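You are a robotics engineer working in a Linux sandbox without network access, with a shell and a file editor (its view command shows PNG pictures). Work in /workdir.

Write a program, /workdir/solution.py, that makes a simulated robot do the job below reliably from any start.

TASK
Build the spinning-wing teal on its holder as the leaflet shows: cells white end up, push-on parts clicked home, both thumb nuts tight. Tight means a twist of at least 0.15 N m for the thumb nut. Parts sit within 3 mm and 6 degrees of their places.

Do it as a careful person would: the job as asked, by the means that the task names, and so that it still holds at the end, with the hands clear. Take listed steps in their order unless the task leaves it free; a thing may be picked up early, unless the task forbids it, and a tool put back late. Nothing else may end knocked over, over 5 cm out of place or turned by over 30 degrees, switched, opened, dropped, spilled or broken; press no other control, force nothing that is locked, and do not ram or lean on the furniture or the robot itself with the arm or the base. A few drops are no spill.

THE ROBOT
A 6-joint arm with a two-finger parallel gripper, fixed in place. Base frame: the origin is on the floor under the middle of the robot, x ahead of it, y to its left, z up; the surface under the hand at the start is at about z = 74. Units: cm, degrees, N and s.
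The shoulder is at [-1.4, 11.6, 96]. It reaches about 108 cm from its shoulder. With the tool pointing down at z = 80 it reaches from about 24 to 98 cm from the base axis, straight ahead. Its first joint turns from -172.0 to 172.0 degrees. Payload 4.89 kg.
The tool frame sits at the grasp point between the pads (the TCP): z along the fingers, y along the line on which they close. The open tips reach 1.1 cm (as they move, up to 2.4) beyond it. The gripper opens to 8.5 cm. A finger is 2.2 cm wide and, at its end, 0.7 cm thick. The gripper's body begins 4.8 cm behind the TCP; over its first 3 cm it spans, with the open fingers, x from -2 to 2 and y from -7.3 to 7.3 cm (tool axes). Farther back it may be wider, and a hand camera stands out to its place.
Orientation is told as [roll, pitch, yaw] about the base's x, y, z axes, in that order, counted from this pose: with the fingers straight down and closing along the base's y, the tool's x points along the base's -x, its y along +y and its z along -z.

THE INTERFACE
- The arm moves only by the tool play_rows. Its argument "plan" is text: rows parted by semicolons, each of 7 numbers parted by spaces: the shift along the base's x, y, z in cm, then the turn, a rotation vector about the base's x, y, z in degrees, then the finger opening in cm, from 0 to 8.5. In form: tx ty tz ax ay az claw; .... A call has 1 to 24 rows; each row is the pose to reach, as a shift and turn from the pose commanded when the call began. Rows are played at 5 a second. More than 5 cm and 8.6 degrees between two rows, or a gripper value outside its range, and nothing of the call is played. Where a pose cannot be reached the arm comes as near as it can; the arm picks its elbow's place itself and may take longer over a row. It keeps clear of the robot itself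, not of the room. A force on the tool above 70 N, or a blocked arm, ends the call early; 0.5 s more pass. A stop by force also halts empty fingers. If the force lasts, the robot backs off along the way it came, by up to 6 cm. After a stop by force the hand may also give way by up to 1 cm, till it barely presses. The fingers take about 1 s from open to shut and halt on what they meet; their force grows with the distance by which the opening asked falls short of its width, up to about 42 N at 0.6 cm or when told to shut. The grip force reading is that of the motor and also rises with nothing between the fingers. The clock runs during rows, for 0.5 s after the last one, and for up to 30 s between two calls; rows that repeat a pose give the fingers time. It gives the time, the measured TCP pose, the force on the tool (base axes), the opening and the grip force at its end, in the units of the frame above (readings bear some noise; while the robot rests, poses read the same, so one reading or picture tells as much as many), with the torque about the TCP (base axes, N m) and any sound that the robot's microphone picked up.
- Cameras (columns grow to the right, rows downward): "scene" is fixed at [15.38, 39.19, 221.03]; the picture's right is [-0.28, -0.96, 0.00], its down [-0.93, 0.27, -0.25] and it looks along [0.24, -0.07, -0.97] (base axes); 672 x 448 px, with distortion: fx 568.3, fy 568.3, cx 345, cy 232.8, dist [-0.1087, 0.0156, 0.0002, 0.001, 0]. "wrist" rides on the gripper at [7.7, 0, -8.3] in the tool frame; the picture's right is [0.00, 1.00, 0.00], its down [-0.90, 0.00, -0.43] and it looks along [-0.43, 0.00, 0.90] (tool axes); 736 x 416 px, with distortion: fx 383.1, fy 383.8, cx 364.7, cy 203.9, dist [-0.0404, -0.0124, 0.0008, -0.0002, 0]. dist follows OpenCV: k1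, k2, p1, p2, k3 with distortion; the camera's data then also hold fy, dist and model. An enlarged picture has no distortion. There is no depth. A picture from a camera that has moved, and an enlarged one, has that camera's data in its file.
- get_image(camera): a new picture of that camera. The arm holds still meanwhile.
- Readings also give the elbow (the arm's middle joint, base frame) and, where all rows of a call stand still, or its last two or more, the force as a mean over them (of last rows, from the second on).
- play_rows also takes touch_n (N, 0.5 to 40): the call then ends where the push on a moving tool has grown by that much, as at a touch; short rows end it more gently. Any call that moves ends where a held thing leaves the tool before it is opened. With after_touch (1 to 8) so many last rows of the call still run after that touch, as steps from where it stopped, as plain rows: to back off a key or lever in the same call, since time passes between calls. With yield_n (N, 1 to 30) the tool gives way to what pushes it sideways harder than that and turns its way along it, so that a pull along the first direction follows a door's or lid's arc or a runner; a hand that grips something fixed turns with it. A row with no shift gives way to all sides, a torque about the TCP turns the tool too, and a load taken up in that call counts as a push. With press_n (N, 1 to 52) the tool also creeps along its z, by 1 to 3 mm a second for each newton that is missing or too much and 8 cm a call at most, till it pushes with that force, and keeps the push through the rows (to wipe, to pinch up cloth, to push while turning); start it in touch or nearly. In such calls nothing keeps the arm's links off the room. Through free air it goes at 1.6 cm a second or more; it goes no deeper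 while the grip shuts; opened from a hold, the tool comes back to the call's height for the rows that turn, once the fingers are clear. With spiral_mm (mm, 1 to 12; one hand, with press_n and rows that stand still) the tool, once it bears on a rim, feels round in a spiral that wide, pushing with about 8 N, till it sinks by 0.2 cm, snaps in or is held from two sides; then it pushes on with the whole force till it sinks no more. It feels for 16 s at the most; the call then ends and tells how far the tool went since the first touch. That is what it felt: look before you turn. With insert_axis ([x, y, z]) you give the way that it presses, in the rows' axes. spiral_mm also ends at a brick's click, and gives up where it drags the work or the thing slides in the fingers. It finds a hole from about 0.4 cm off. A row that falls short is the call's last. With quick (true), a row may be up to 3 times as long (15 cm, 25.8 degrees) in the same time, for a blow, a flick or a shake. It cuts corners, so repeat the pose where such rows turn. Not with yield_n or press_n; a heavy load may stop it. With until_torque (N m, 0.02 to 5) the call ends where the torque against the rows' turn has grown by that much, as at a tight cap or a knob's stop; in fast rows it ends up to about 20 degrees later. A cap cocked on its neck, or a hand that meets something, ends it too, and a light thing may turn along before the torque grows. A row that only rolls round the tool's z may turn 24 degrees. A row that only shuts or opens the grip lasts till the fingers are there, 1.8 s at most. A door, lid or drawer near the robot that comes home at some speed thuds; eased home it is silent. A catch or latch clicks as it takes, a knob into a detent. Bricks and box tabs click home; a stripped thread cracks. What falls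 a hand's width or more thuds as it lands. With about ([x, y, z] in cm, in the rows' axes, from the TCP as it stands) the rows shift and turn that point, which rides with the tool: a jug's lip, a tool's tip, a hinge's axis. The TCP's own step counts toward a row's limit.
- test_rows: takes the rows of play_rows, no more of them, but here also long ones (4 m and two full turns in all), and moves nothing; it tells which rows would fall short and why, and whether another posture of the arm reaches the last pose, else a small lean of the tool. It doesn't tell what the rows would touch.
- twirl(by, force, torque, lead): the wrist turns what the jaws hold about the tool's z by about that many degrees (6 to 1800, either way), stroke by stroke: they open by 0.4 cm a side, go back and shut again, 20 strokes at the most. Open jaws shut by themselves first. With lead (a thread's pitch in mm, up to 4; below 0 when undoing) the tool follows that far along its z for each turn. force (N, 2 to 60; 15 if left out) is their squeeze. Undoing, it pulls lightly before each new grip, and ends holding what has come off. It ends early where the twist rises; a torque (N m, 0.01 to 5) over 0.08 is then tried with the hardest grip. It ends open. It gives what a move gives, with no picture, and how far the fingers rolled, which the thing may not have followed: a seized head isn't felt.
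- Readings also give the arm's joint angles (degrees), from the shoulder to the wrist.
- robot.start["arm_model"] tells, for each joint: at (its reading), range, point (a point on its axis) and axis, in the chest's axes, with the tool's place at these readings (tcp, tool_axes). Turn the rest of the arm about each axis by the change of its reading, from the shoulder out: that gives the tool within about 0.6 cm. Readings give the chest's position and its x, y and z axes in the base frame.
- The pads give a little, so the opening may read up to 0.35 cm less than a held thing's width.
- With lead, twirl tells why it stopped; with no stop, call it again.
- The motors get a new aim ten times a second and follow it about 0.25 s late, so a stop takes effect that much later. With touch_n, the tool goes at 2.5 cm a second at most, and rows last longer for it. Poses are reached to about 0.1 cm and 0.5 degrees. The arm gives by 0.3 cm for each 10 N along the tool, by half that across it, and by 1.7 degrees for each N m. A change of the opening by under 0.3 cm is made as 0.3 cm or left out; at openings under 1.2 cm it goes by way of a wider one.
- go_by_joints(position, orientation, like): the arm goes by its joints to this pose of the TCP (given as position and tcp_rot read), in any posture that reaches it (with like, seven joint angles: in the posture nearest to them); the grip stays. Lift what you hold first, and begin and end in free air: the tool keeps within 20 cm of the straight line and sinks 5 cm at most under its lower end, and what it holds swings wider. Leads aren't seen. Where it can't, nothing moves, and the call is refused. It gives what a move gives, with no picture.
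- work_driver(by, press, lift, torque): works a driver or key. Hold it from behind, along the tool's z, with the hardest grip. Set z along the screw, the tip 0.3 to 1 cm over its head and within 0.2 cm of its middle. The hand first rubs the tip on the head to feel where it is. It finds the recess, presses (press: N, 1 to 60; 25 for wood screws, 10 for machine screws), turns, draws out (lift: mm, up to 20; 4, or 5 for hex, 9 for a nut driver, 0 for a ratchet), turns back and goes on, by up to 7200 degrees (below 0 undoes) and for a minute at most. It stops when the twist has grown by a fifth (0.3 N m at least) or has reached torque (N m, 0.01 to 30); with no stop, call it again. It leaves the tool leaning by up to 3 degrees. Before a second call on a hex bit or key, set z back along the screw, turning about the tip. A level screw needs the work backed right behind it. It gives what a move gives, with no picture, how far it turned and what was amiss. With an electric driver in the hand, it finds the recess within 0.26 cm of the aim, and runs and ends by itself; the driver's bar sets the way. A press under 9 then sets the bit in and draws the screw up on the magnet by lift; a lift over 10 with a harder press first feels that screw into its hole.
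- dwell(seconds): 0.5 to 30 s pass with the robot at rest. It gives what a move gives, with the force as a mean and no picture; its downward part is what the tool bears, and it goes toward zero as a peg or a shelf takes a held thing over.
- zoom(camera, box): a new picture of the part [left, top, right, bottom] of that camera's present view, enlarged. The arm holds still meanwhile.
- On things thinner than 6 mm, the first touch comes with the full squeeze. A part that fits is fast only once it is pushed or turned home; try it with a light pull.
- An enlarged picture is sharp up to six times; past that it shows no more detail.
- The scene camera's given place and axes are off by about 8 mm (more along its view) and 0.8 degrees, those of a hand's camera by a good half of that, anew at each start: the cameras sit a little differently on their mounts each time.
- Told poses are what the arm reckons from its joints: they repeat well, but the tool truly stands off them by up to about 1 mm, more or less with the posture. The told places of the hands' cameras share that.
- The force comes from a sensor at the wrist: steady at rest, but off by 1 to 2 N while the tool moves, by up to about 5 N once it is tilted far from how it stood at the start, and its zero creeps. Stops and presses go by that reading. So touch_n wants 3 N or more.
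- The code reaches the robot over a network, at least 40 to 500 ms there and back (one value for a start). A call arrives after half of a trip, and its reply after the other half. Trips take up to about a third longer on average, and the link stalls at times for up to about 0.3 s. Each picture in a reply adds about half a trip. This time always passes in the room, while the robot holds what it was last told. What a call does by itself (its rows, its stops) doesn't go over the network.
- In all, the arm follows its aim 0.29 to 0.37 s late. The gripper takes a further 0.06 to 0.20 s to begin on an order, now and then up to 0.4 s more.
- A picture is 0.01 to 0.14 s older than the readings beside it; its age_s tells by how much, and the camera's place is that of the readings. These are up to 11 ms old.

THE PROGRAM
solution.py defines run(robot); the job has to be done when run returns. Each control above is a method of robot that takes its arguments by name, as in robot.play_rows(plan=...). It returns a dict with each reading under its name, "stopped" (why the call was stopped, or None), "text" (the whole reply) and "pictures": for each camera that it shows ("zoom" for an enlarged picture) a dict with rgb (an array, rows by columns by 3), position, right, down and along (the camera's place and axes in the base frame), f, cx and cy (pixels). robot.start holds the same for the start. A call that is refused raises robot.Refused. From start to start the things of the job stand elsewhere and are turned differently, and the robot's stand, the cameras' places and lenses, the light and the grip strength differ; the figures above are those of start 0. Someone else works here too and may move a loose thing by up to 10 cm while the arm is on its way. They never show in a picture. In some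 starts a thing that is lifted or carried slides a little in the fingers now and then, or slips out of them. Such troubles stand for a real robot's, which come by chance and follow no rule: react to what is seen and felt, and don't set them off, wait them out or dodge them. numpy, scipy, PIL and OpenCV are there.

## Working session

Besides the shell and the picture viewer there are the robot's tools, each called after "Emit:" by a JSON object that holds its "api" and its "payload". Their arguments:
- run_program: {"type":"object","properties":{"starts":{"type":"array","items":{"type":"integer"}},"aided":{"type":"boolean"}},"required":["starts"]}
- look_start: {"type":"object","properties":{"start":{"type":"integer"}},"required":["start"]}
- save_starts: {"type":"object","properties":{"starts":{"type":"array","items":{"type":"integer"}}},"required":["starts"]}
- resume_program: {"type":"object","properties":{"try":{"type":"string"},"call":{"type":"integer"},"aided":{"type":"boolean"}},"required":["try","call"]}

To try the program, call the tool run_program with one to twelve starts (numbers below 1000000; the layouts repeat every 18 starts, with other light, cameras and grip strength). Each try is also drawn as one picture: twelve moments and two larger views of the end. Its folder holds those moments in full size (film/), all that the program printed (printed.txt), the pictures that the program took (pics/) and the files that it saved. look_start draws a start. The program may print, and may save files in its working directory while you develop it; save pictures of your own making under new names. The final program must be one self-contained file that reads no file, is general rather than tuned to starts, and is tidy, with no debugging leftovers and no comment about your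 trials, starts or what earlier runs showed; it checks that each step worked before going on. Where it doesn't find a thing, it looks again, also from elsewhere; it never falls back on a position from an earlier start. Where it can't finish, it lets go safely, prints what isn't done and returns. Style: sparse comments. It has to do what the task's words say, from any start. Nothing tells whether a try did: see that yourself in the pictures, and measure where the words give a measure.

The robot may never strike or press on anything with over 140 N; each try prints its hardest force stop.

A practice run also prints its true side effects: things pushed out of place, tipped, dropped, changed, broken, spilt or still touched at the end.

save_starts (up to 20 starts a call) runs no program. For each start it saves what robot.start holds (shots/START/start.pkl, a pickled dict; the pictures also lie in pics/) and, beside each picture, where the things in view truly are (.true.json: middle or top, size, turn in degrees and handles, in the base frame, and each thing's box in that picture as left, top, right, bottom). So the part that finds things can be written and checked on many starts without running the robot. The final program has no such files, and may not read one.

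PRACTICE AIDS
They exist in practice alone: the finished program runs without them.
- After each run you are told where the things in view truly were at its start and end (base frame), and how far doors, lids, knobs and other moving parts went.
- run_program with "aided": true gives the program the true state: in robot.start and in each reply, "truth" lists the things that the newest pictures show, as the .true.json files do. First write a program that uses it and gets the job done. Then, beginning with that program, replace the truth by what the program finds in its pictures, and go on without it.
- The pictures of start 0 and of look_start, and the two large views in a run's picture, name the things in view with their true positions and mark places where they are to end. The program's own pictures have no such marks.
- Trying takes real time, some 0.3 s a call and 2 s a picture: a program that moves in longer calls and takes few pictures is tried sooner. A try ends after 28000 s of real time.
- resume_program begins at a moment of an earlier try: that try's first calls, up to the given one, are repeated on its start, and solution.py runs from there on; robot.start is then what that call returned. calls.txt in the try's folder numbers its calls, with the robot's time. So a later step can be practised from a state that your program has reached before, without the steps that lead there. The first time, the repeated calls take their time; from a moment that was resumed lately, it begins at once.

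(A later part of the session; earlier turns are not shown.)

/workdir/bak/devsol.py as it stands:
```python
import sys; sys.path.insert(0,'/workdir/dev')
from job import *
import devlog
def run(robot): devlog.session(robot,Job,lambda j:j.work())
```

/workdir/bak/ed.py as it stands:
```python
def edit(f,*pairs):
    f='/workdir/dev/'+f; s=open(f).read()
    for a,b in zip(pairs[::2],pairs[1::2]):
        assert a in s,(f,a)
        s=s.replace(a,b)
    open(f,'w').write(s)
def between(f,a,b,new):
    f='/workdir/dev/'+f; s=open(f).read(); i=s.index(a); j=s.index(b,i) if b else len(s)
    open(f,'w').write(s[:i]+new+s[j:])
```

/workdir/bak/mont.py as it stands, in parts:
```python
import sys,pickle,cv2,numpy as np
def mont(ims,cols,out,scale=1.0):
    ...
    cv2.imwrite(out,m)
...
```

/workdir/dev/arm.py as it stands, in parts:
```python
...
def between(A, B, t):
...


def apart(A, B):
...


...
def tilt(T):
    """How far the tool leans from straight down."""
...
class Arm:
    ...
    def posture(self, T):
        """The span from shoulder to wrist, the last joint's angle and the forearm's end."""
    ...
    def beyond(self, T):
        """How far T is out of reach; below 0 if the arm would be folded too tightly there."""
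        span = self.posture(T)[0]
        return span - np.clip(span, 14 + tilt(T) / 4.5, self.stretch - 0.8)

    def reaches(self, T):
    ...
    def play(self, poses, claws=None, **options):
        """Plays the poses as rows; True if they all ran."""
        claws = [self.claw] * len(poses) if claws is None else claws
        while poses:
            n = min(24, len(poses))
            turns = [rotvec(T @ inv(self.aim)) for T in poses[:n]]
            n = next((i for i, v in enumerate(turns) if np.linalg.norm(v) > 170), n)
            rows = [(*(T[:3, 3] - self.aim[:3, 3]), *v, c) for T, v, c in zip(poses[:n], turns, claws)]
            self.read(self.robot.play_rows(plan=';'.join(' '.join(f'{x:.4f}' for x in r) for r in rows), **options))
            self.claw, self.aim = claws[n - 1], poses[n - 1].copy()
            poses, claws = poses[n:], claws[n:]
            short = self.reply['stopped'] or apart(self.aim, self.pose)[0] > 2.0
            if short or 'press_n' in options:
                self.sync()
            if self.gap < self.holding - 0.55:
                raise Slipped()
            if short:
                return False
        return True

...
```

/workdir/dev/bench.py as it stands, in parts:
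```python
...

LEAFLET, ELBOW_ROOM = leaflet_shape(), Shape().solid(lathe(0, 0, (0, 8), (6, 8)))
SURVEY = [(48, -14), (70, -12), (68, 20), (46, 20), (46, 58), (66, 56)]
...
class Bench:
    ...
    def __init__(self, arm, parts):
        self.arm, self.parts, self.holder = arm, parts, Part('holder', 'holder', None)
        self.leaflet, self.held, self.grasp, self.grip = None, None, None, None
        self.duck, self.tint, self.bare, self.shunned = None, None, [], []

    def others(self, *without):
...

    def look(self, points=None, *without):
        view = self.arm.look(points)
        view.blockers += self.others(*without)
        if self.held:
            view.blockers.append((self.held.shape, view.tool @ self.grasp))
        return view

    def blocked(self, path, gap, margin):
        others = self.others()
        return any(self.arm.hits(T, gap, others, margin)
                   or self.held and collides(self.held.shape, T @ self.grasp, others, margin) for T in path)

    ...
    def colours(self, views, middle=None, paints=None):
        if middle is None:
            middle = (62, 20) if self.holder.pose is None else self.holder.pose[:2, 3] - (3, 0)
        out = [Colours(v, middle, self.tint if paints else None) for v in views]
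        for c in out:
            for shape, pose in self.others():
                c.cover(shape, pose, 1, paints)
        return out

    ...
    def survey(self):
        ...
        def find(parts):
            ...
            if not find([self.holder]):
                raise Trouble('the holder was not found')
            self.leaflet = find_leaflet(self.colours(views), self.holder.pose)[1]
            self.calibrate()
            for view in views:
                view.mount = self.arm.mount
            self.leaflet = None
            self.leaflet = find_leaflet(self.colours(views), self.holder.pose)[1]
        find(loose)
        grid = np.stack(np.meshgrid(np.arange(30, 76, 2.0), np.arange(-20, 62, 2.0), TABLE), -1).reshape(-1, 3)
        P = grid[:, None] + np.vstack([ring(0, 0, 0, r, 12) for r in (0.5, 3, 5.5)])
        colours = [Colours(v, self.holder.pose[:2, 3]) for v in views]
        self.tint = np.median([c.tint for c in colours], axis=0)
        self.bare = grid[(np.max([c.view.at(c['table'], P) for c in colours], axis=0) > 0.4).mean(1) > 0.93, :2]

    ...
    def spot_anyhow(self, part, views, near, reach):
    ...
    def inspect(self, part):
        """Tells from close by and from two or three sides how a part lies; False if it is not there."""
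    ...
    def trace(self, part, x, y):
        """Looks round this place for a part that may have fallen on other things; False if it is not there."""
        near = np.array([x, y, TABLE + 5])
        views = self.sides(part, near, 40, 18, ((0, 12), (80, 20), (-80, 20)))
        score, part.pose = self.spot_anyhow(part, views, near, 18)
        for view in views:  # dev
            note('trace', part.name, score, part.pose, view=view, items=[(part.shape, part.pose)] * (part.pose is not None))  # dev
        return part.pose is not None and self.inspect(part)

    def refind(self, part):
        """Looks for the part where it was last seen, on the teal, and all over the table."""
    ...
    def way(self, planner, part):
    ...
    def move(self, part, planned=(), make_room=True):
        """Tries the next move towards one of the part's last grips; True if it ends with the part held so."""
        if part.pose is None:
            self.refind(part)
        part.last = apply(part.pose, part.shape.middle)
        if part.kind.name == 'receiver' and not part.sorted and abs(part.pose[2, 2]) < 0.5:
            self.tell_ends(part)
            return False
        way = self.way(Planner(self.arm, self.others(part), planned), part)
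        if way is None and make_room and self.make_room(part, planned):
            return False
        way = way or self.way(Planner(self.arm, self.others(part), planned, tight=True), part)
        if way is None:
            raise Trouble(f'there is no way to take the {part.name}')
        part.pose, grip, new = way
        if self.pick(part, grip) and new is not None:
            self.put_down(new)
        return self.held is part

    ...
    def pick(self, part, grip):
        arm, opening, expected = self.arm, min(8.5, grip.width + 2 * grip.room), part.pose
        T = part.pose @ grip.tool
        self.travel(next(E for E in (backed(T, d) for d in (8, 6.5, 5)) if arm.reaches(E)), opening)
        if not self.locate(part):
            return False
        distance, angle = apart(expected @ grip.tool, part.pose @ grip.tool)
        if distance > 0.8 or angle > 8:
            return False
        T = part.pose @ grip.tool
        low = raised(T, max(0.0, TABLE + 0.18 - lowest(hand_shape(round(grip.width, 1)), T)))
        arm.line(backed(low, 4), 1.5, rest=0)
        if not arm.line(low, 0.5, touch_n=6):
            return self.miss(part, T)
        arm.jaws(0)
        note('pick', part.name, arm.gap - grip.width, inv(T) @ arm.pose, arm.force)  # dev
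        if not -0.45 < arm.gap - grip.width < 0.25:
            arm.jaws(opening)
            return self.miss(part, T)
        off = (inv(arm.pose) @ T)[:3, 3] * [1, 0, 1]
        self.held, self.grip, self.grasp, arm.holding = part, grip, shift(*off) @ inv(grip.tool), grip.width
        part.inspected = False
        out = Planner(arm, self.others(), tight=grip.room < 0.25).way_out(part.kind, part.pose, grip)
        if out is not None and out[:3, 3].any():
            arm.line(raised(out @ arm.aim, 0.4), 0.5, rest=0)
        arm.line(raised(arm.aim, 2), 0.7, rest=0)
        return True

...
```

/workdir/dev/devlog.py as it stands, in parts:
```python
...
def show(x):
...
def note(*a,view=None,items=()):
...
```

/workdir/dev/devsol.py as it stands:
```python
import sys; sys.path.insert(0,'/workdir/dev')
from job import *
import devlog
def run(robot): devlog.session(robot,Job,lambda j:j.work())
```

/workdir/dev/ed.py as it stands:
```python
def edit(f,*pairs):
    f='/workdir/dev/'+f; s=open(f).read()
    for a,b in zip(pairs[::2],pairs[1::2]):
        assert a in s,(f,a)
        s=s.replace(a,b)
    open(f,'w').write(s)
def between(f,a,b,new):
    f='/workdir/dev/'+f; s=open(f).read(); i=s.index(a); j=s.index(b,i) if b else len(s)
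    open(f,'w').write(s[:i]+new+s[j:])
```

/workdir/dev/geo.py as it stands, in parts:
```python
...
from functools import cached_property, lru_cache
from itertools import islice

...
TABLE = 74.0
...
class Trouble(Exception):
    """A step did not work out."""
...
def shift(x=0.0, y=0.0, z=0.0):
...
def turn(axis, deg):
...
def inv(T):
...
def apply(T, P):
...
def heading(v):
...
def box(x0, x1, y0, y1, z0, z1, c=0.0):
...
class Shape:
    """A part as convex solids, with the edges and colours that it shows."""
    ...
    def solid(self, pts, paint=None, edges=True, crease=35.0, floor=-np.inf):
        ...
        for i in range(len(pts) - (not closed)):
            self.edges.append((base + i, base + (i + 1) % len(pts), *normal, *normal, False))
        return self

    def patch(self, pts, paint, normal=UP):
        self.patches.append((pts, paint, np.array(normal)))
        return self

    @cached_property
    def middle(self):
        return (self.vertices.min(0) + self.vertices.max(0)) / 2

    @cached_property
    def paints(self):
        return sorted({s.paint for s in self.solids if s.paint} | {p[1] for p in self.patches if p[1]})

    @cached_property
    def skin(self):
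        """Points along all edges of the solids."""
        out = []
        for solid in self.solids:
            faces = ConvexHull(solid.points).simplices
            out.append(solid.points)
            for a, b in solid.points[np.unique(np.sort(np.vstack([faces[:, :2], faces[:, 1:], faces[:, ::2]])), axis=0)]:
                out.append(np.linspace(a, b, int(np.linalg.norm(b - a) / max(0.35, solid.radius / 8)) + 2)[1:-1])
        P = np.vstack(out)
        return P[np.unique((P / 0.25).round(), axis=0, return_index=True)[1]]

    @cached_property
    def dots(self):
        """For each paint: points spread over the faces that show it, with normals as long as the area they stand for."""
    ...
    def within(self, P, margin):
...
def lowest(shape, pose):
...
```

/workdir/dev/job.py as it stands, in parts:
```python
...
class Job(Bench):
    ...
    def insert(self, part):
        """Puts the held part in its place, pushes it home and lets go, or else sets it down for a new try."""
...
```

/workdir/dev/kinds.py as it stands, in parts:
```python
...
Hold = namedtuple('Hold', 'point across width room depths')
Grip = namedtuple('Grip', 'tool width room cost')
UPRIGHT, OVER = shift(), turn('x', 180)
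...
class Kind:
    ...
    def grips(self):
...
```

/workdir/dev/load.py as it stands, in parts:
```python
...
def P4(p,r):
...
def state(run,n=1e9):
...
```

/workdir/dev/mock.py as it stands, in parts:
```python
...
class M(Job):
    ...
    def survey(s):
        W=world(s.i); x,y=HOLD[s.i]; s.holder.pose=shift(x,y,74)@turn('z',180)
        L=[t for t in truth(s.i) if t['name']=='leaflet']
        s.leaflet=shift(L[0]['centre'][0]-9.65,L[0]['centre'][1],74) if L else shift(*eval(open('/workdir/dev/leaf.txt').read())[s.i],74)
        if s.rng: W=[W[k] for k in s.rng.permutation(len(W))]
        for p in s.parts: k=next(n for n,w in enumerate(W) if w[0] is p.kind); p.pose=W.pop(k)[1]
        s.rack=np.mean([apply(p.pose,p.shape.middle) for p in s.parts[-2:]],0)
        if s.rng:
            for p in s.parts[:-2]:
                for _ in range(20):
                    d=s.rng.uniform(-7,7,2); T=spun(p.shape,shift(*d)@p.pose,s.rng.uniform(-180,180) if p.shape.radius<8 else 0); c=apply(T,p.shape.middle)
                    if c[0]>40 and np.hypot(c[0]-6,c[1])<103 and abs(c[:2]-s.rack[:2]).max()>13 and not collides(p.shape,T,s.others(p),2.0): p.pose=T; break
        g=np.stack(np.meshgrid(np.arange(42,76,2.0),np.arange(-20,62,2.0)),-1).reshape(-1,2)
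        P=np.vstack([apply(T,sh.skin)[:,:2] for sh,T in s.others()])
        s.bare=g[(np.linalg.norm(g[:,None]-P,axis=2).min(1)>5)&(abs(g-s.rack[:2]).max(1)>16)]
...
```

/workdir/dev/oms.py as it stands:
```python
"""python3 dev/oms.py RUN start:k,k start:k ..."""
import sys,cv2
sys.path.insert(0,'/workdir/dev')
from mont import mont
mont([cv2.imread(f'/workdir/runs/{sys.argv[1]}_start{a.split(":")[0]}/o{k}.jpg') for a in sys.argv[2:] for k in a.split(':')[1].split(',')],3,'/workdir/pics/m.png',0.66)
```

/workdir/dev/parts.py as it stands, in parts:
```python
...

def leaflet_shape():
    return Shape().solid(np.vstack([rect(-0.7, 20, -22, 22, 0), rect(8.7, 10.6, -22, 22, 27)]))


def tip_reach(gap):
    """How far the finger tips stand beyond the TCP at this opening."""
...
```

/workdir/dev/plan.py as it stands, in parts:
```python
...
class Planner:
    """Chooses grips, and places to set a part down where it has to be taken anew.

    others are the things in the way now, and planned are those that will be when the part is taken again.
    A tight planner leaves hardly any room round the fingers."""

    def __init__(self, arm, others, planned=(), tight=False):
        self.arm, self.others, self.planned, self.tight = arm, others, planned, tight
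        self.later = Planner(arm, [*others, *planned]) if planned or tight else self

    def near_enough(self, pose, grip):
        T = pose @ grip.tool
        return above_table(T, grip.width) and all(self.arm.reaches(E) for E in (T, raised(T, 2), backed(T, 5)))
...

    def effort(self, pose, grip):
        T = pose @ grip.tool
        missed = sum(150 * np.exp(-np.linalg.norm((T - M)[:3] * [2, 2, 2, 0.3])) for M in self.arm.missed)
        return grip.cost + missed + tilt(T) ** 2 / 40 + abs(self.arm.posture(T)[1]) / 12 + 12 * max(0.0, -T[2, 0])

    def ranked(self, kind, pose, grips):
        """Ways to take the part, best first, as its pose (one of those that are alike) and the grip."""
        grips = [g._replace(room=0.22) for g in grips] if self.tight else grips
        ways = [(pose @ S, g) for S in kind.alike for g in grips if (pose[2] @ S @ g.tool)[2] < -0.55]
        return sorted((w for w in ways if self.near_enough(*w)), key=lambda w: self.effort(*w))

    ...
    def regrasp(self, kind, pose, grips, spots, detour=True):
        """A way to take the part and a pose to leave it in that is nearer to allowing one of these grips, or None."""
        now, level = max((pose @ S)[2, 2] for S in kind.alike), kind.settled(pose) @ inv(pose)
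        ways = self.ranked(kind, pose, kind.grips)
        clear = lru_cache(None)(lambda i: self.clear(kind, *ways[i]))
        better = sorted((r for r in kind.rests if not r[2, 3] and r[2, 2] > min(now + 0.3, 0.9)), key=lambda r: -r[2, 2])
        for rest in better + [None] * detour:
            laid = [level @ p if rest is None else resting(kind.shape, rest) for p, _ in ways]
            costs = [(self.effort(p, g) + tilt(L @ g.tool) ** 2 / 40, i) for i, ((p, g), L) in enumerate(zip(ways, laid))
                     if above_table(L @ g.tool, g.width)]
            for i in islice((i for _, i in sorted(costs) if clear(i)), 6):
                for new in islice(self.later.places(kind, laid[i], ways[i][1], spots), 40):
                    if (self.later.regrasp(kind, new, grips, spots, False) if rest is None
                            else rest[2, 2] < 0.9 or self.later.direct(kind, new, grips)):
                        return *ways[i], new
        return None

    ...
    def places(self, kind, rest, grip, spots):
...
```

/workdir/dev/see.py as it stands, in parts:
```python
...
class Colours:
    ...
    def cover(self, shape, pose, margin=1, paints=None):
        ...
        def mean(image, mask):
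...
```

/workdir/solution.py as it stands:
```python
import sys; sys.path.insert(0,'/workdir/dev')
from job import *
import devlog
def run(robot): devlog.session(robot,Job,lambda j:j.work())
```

```bash
cd /workdir && python3 dev/oms.py 041 135:21 138:128 141:39 135:22 138:129 141:40
```

```text
(no output)
```

View /workdir/pics/m.png

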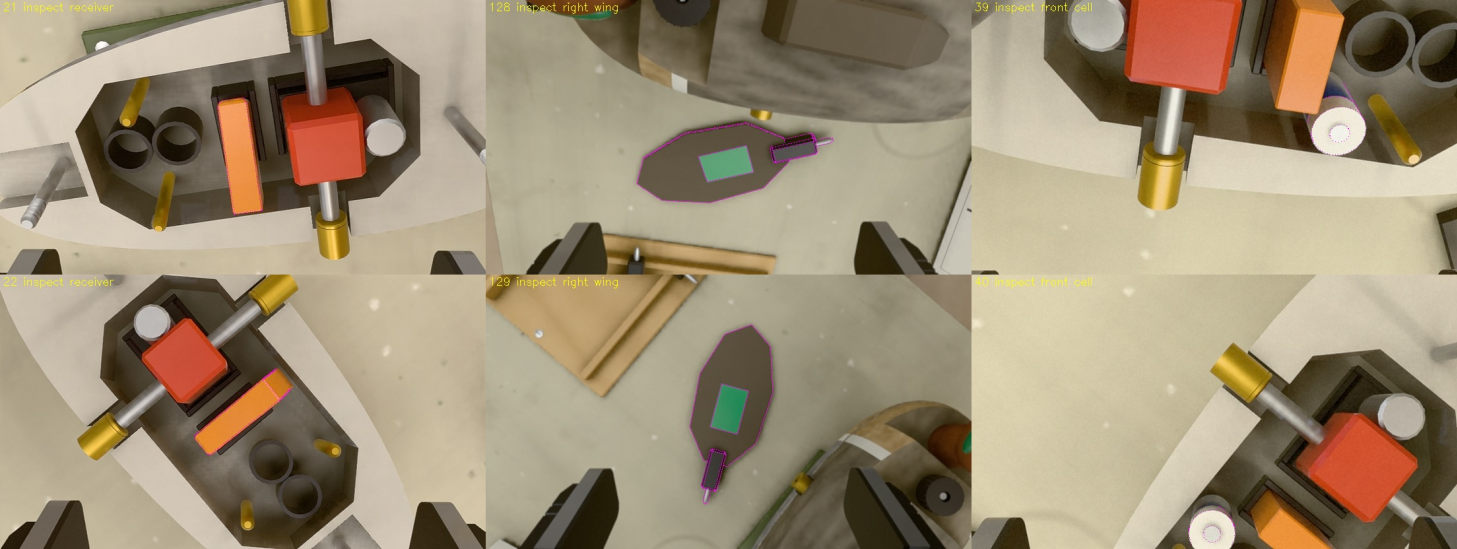

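```bash
cd /workdir && grep -h "DROP back" runs/04[01]_*/notes.txt runs/036_*/notes.txt | cut -c1-80; echo; grep -h SLIPPED runs/02[89]_*/notes.txt runs/03[034]_*/notes.txt | sed 's/<.*//' | cut -d' ' -f3- | sort | uniq -c; grep "inspect back" runs/041_start14[34]/notes.txt | cut -c1-130 | awk 'NR<4 || /144/' | head -7
```

```text
256 DROP back shell 5 [4.70 18.80 16.85]
272 DROP back shell 2 [5.09 18.54 18.18]
304 DROP back shell 4 [2.11 23.15 16.65]
448 DROP back shell 8 [7.17 17.98 17.10]
365 DROP back shell 20 [1.49 6.64 17.61]
304 DROP back shell 11 [3.56 4.47 17.61]
305 DROP back shell 9 [4.60 7.27 17.50]
414 DROP back shell 11 [1.06 2.49 17.77]

      2 back shell 
      3 battery bridge 
      2 belly shell 
      2 front cell 
      6 front thumb nut 
      3 head 
      3 left wing 
      3 rear cell 
      2 rear thumb nut 
      4 receiver 
      2 right wing 
      4 wing motor 
runs/041_start143/notes.txt:384 inspect back shell 0.38 <63.11 46.59 79.88|16.3 166.5 -65.8> #89
runs/041_start143/notes.txt:384 inspect back shell 0.38 <63.11 46.59 79.88|16.3 166.5 -65.8> #90
runs/041_start143/notes.txt:384 inspect back shell 0.38 <63.11 46.59 79.88|16.3 166.5 -65.8> #91
runs/041_start143/notes.txt:593 inspect back shell 0.16 <4.77 -2.61 74.00|-0.0 0.0 -120.3> #144
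runs/041_start144/notes.txt:323 inspect back shell 0.31 <61.87 38.43 80.56|-15.5 -170.4 23.5> #77
runs/041_start144/notes.txt:323 inspect back shell 0.31 <61.87 38.43 80.56|-15.5 -170.4 23.5> #78
runs/041_start144/notes.txt:323 inspect back shell 0.31 <61.87 38.43 80.56|-15.5 -170.4 23.5> #79
```

```bash
cd /workdir && python3 dev/oms.py 041 143:89,90,91 144:77,78,79
```

```text
(no output)
```

View /workdir/pics/m.png

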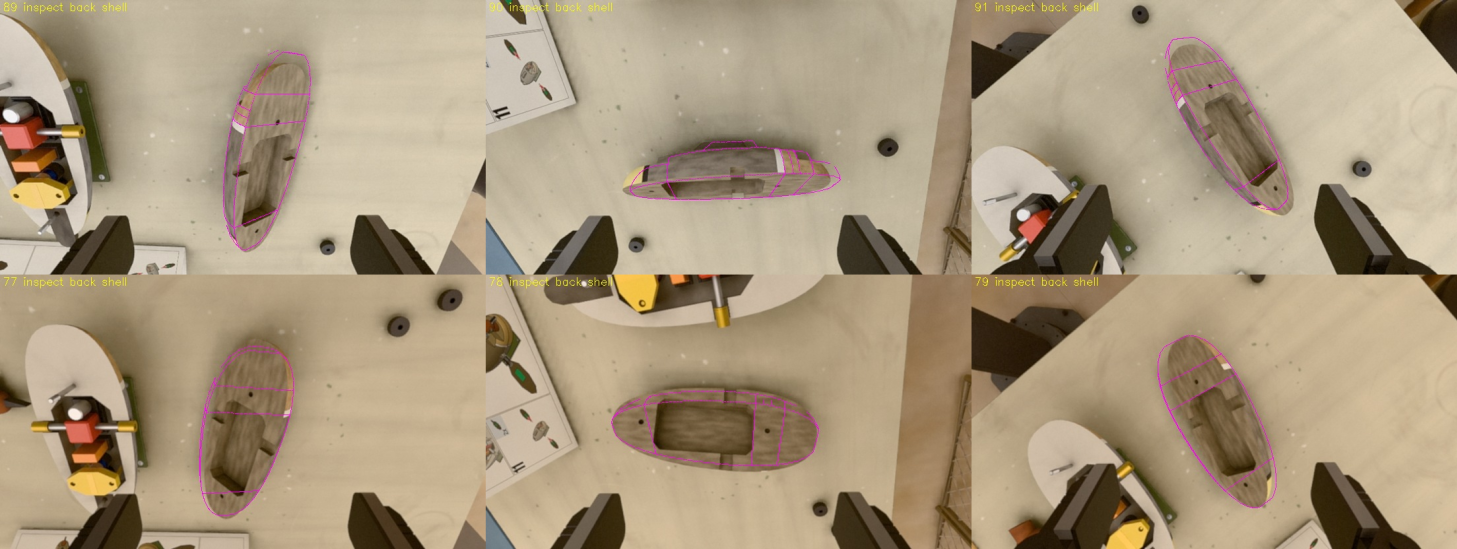

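```bash
cd /workdir && cp -r dev bak/dev_041 && python3 - <<'E'
import sys; sys.path.insert(0,'dev')
from ed import *
edit('parts.py','def leaflet_shape():','''def rack_shape():
    """The wings' rack, in the frame of a wing that lies midway on it."""
    s = Shape().solid(box(-20, 0.8, -10.2, 10.2, -2, -1.6))
    return s.solid(box(-3.1, -1.4, -10, 10, -2, -0.9)).solid(box(-15.9, -14.2, -10, 10, -2, -0.25))


def leaflet_shape():''')
edit('arm.py',
'''        span = self.posture(T)[0]
        return span - np.clip(span, 14 + tilt(T) / 4.5, self.stretch - 0.8)
''','''        span, _, end = self.posture(T)
        bend = np.arccos(min(1.0, (self.upper ** 2 - self.fore ** 2 + span ** 2) / (2 * span * self.upper)))
        back = np.degrees(bend - np.arccos((end - self.base)[2] / span))
        if back > 12 and heading(end - self.base) > 20:
            return (12 - back) / 3
        return span - np.clip(span, 14 + tilt(T) / 4.5, self.stretch - 0.8)
''',
'below 0 if the arm would be folded too tightly there.','below 0 if the arm would fold too tightly or lean back on the robot there.',
"short = self.reply['stopped'] or apart(self.aim, self.pose)[0] > 2.0",
"short = self.reply['stopped'] or 'out of reach' in self.reply['text'] or apart(self.aim, self.pose)[0] > 2.0")
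edit('kinds.py',
"Grip = namedtuple('Grip', 'tool width room cost')",
"# A canted grip turns the part in closing, and so ends as the grip given by square.\nGrip = namedtuple('Grip', 'tool width room cost square', defaults=[None])",
'''    @cached_property
    def final_grips(self):''','''    @cached_property
    def spare_grips(self):
        """Shallow and canted grips, for a part that lies in a narrow place."""
        out = []
        for hold, angle, flip, less in product(self.holds, range(0, 360, 9), (1, -1), (0, 0.3, 0.65, 1.0)):
            grip = self.grip(hold, angle, flip, hold.depths[-1] - less)._replace(room=0.22)
            pads = shift(0, 0, tip_reach(hold.width) - 0.35)
            if self.shape.within(apply(grip.tool @ pads, [(0, 0, 0)]), 0.0):
                out += [grip] * (less > 0)
                out += [Grip(grip.tool @ pads @ turn('x', cant) @ inv(pads), hold.width, 0.55, grip.cost + 40, grip)
                        for cant in (-22, 22)]
        return out

    @cached_property
    def final_grips(self):''')
edit('geo.py','from itertools import islice','from itertools import islice, product')
edit('plan.py',
'''    def effort(self, pose, grip):
        T = pose @ grip.tool
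        missed = sum(150 * np.exp(-np.linalg.norm((T - M)[:3] * [2, 2, 2, 0.3])) for M in self.arm.missed)
        return grip.cost + missed + tilt(T)''','''    def misses(self, T):
        """How often a grip at about this pose has failed."""
        return sum(np.exp(-np.linalg.norm((T - M)[:3] * [2, 2, 2, 0.3])) for M in self.arm.missed)

    def effort(self, pose, grip):
        T = pose @ grip.tool
        return grip.cost + 150 * self.misses(T) + tilt(T)''',
'''        grips = [g._replace(room=0.22) for g in grips] if self.tight else grips
''','''        grips = [g if g.square or not self.tight else g._replace(room=0.22) for g in grips]
''',
"(w for w in ways if self.near_enough(*w)), key=lambda w: self.effort(*w))",
"((p, g) for p, g in ways if self.near_enough(p, g) and self.misses(p @ g.tool) < 1.2),\n                      key=lambda way: self.effort(*way))",
"ways = self.ranked(kind, pose, kind.grips)","ways = self.ranked(kind, pose, kind.grips + kind.spare_grips if self.tight else kind.grips)",
"self.later.places(kind, laid[i], ways[i][1], spots)","self.later.places(kind, laid[i], ways[i][1].square or ways[i][1], spots)",
"A tight planner leaves hardly any room round the fingers.","A tight planner leaves hardly any room round the fingers, and knows more grips.")
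edit('bench.py',
"LEAFLET, ELBOW_ROOM = leaflet_shape(), ","LEAFLET, RACK, ELBOW_ROOM = leaflet_shape(), rack_shape(), ",
"self.leaflet, self.held, self.grasp, self.grip = None, None, None, None\n        self.duck, self.tint, self.bare, self.shunned = None, None, [], []",
"self.leaflet = self.rack = self.duck = self.tint = self.held = self.grasp = self.grip = None\n        self.bare, self.shunned = [], []",
"    def look(self, points=None, *without):",'''    def obstacles(self, *without):
        return self.others(*without) + [(RACK, self.rack)] * (self.rack is not None)

    def look(self, points=None, *without):''',
"c.cover(shape, pose, 1, paints)","c.cover(shape, pose, 1, paints if shape.radius > 5 or lowest(shape, pose) > TABLE + 1 else None)",
"        find(loose)\n","""        find(loose)
        racked = [p.pose for p in loose if p.kind.name == 'wing' and p.pose is not None and p.pose[2, 3] > TABLE + 1.5]
        if self.rack is None and len(racked) == 2:
            self.rack = between(*racked, 0.5)
""",
"return part.pose is not None and self.inspect(part)\n\n    def refind","return score > 0.35 and self.inspect(part)\n\n    def refind",
"Planner(self.arm, self.others(","Planner(self.arm, self.obstacles(",
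"Planner(arm, self.others()","Planner(arm, self.obstacles()",
"        others = self.others()\n        return any(self.arm.hits","        others = self.obstacles()\n        return any(self.arm.hits",
'''        if way is None:
            raise Trouble(f'there is no way to take the {part.name}')
''','''        if way is None and not part.inspected:
            part.pose = None
            return False
        if way is None:
            raise Trouble(f'there is no way to take the {part.name}')
''',
'''        off = (inv(arm.pose) @ T)[:3, 3] * [1, 0, 1]
        self.held, self.grip, self.grasp, arm.holding = part, grip, shift(*off) @ inv(grip.tool), grip.width
        part.inspected = False
''','''        self.held, self.grip, arm.holding, part.inspected = part, grip.square or grip, grip.width, False
        self.grasp = shift(*(inv(arm.pose) @ T)[:3, 3] * [1, 0, 1]) @ inv(self.grip.tool)
''',
"tight=grip.room < 0.25)","tight=self.grip.room < 0.25)")
edit('job.py',"Planner(self.arm, self.others(","Planner(self.arm, self.obstacles(")
edit('mock.py',"        s.rack=np.mean([apply(p.pose,p.shape.middle) for p in s.parts[-2:]],0)","        s.rk=np.mean([apply(p.pose,p.shape.middle) for p in s.parts[-2:]],0); s.rack=between(s.parts[-1].pose,s.parts[-2].pose,.5)","s.rack[:2]","s.rk[:2]")
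E
grep -n "trace(self" -A9 dev/bench.py | tail -4; cat dev/m.sh; nproc; time sh dev/m.sh | cut -c1-200
```

```text
204-            note('trace', part.name, score, part.pose, view=view, items=[(part.shape, part.pose)] * (part.pose is not None))  # dev
205-        return score > 0.35 and self.inspect(part)
206-
207-    def refind(self, part):
export OMP_NUM_THREADS=1; cd /workdir/dev; (python3 mock.py $@ 0 1 2 3 4 5 6 7 8 > /tmp/m1.txt 2>&1 & python3 mock.py $@ 9 10 11 12 13 14 15 16 17 > /tmp/m2.txt 2>&1; wait); cat /tmp/m1.txt /tmp/m2.txt
2
0 13s 1423 moto>0@43,6 cell>0@42,24 bell moto rece36>53@69,2 rece cell brid tail back nut head44>45@57,6 head wing
1 35s 1502 tail>0@56,37 bell moto rece35>36@70,13 rece36>53@72,12 rece cell cell26>26@44,48 cell brid tail back nut head>0@66,8 head36>54@70,7 head wing
2 18s 1756 moto>0@45,15 bell moto rece>0@68,12 rece44>45@66,12 rece cell cell8>8@42,50 cell brid tail back nut8>8@42,50 nut nut17>17@42,50 nut head>0@53,11 head44>45@57,15 head wing
3 23s 1614 cell>0@46,30 tail>0@64,13 bell moto rece>0@47,14 rece44>45@49,14 rece cell brid tail back29 nut9>8@52,38 nut head27>27@70,16 head44>45@69,15 head wing
4 24s 1520 moto>0@57,4 cell>0@42,26 bell moto rece>0@69,7 rece44>45@68,5 rece cell brid tail back nut head36>54@70,4 head wing
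5 17s 1475 bell moto rece44>45@58,2 rece cell brid tail>0@60,2 tail back nut nut8>8@44,48 nut head>0@60,2 head36>54@66,2 head wing
6 15s 1483 moto>0@56,-6 cell>0@50,0 tail>0@41,12 head>0@72,-3 bell moto rece44>45@45,-8 rece cell brid tail back nut head44>45@71,-4 head wing
7 10s 1340 bell moto rece>0@53,-3 rece36>53@52,-2 rece cell brid tail>0@53,-4 tail back nut head44>45@55,-3 head wing
8 13s 1393 tail>0@48,8 bell moto4 rece>0@67,29 rece36>54@66,4 rece cell brid tail back nut head44>45@64,-9 head wing
9 12s 1458 rece36>53@66,4 bell moto rece cell brid tail>0@48,4 tail back nut nut8>8@42,50 nut head>0@70,6 head44>45@69,5 head wing
10 13s 1497 moto>0@55,0 cell>0@68,4 head36>54@66,-1 bell moto rece>0@33,24 rece36>53@36,24 rece cell brid tail back nut head wing
11 13s 1599 moto>0@42,22 bell moto rece27>27@42,21 rece53>36@44,20 rece cell brid9>8@42,50 brid tail back nut head>0@71,11 head44>45@74,7 head wing
12 19s 1506 wing motor~holder moto>0@66,-2 bell moto rece>0@66,-2 rece44>45@63,-1 rece cell brid tail back nut head9>8@63,1 head44>45@64,-4 head wing
13 14s 1476 head36>54@53,49 bell4 moto rece>0@30,-13 rece44>45@50,-2 rece cell brid tail>0@58,-9 tail back nut head wing
14 12s 1424 bell moto rece44>45@59,10 rece cell brid tail back nut8>8@48,44 nut head>0@70,12 head36>54@69,11 head wing
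15 20s 1527 rece8>8@56,27 bell moto rece36>53@54,26 rece cell brid tail>0@65,-11 tail back nut head>0@52,26 head36>54@52,28 head wing
16 10s 1391 tail>0@70,7 bell moto rece>0@64,0 rece44>45@66,0 rece cell brid tail back nut head44>45@69,6 head wing
17 12s 1357 bell moto rece44>45@60,10 rece cell brid tail back nut nut8>8@48,44 nut head44>45@70,10 head wing
real	2m55.182s
user	4m52.962s
sys	0m4.402s
```

```bash
cd /workdir && python3 - <<'E'
import sys; sys.path.insert(0,'dev')
from ed import *
edit('bench.py','''        score, part.pose = self.spot_anyhow(part, views, near, 18)
        for view in views:  # dev
            note('trace', part.name, score, part.pose, view=view, items=[(part.shape, part.pose)] * (part.pose is not None))  # dev
        return score > 0.35 and self.inspect(part)
''','''        score, pose = self.spot_anyhow(part, views, near, 18)
        for view in views:  # dev
            note('trace', part.name, score, pose, view=view, items=[(part.shape, pose)] * (pose is not None))  # dev
        part.pose = pose if score > 0.35 else None
        return part.pose is not None and self.inspect(part)
''')
E
cat > /tmp/b.py <<'E'
import sys; sys.path.insert(0,'/workdir/dev')
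from load import *
for run,name,pose in (('041_start135','receiver',P4((61.62,17.37,80.86),(0.7,97.4,150.6))),('041_start138','right wing',P4((59.60,3.68,74.88),(0.6,-2.2,25.2))),('041_start141','front cell',P4((53.50,11.58,79.49),(-2.2,0.7,161.2)))):
    j=state(run); p=next(q for q in j.parts if q.name==name); p.pose=pose; j.rack=None
    for tight in (False,True):
        t=time.time(); w=j.way(Planner(j.arm,j.obstacles(p),(),tight),p)
        print(run,tight,'%.0fs'%(time.time()-t),len(p.kind.grips),len(p.kind.spare_grips),w and (devlog.show(w[0]@w[1].tool),'tilt %.0f'%tilt(w[0]@w[1].tool),w[1].width,w[1].cost,w[1].square is not None,devlog.show(w[2])),flush=True)
E
python3 /tmp/b.py
```

```text
041_start135 False 1s 2400 2668 None
041_start135 True 1s 2400 2668 ('<61.68 21.77 84.53|109.7 -111.2 29.1>', 'tilt 30', 1.2, 38.2, False, '<62.00 6.00 74.00|0.0 0.0 105.0>')
041_start138 False 0s 240 832 None
041_start138 True 0s 240 832 ('<58.58 2.34 77.19|38.6 -169.8 -33.9>', 'tilt 22', 1.6, 47.8, True, '<65.56 -8.03 74.95|-0.3 -2.2 -15.0>')
041_start141 False 8s 1680 2824 None
041_start141 True 12s 1680 2824 ('<53.37 11.65 84.70|5.9 178.4 -1.1>', 'tilt 2', 1.65, 6.6000000000000005, False, '<52.00 2.00 74.00|0.0 0.0 165.0>')
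```

```bash
cd /workdir && cp dev/devsol.py solution.py && echo 0.3 > dev/drops.txt
```

```text
(no output)
```

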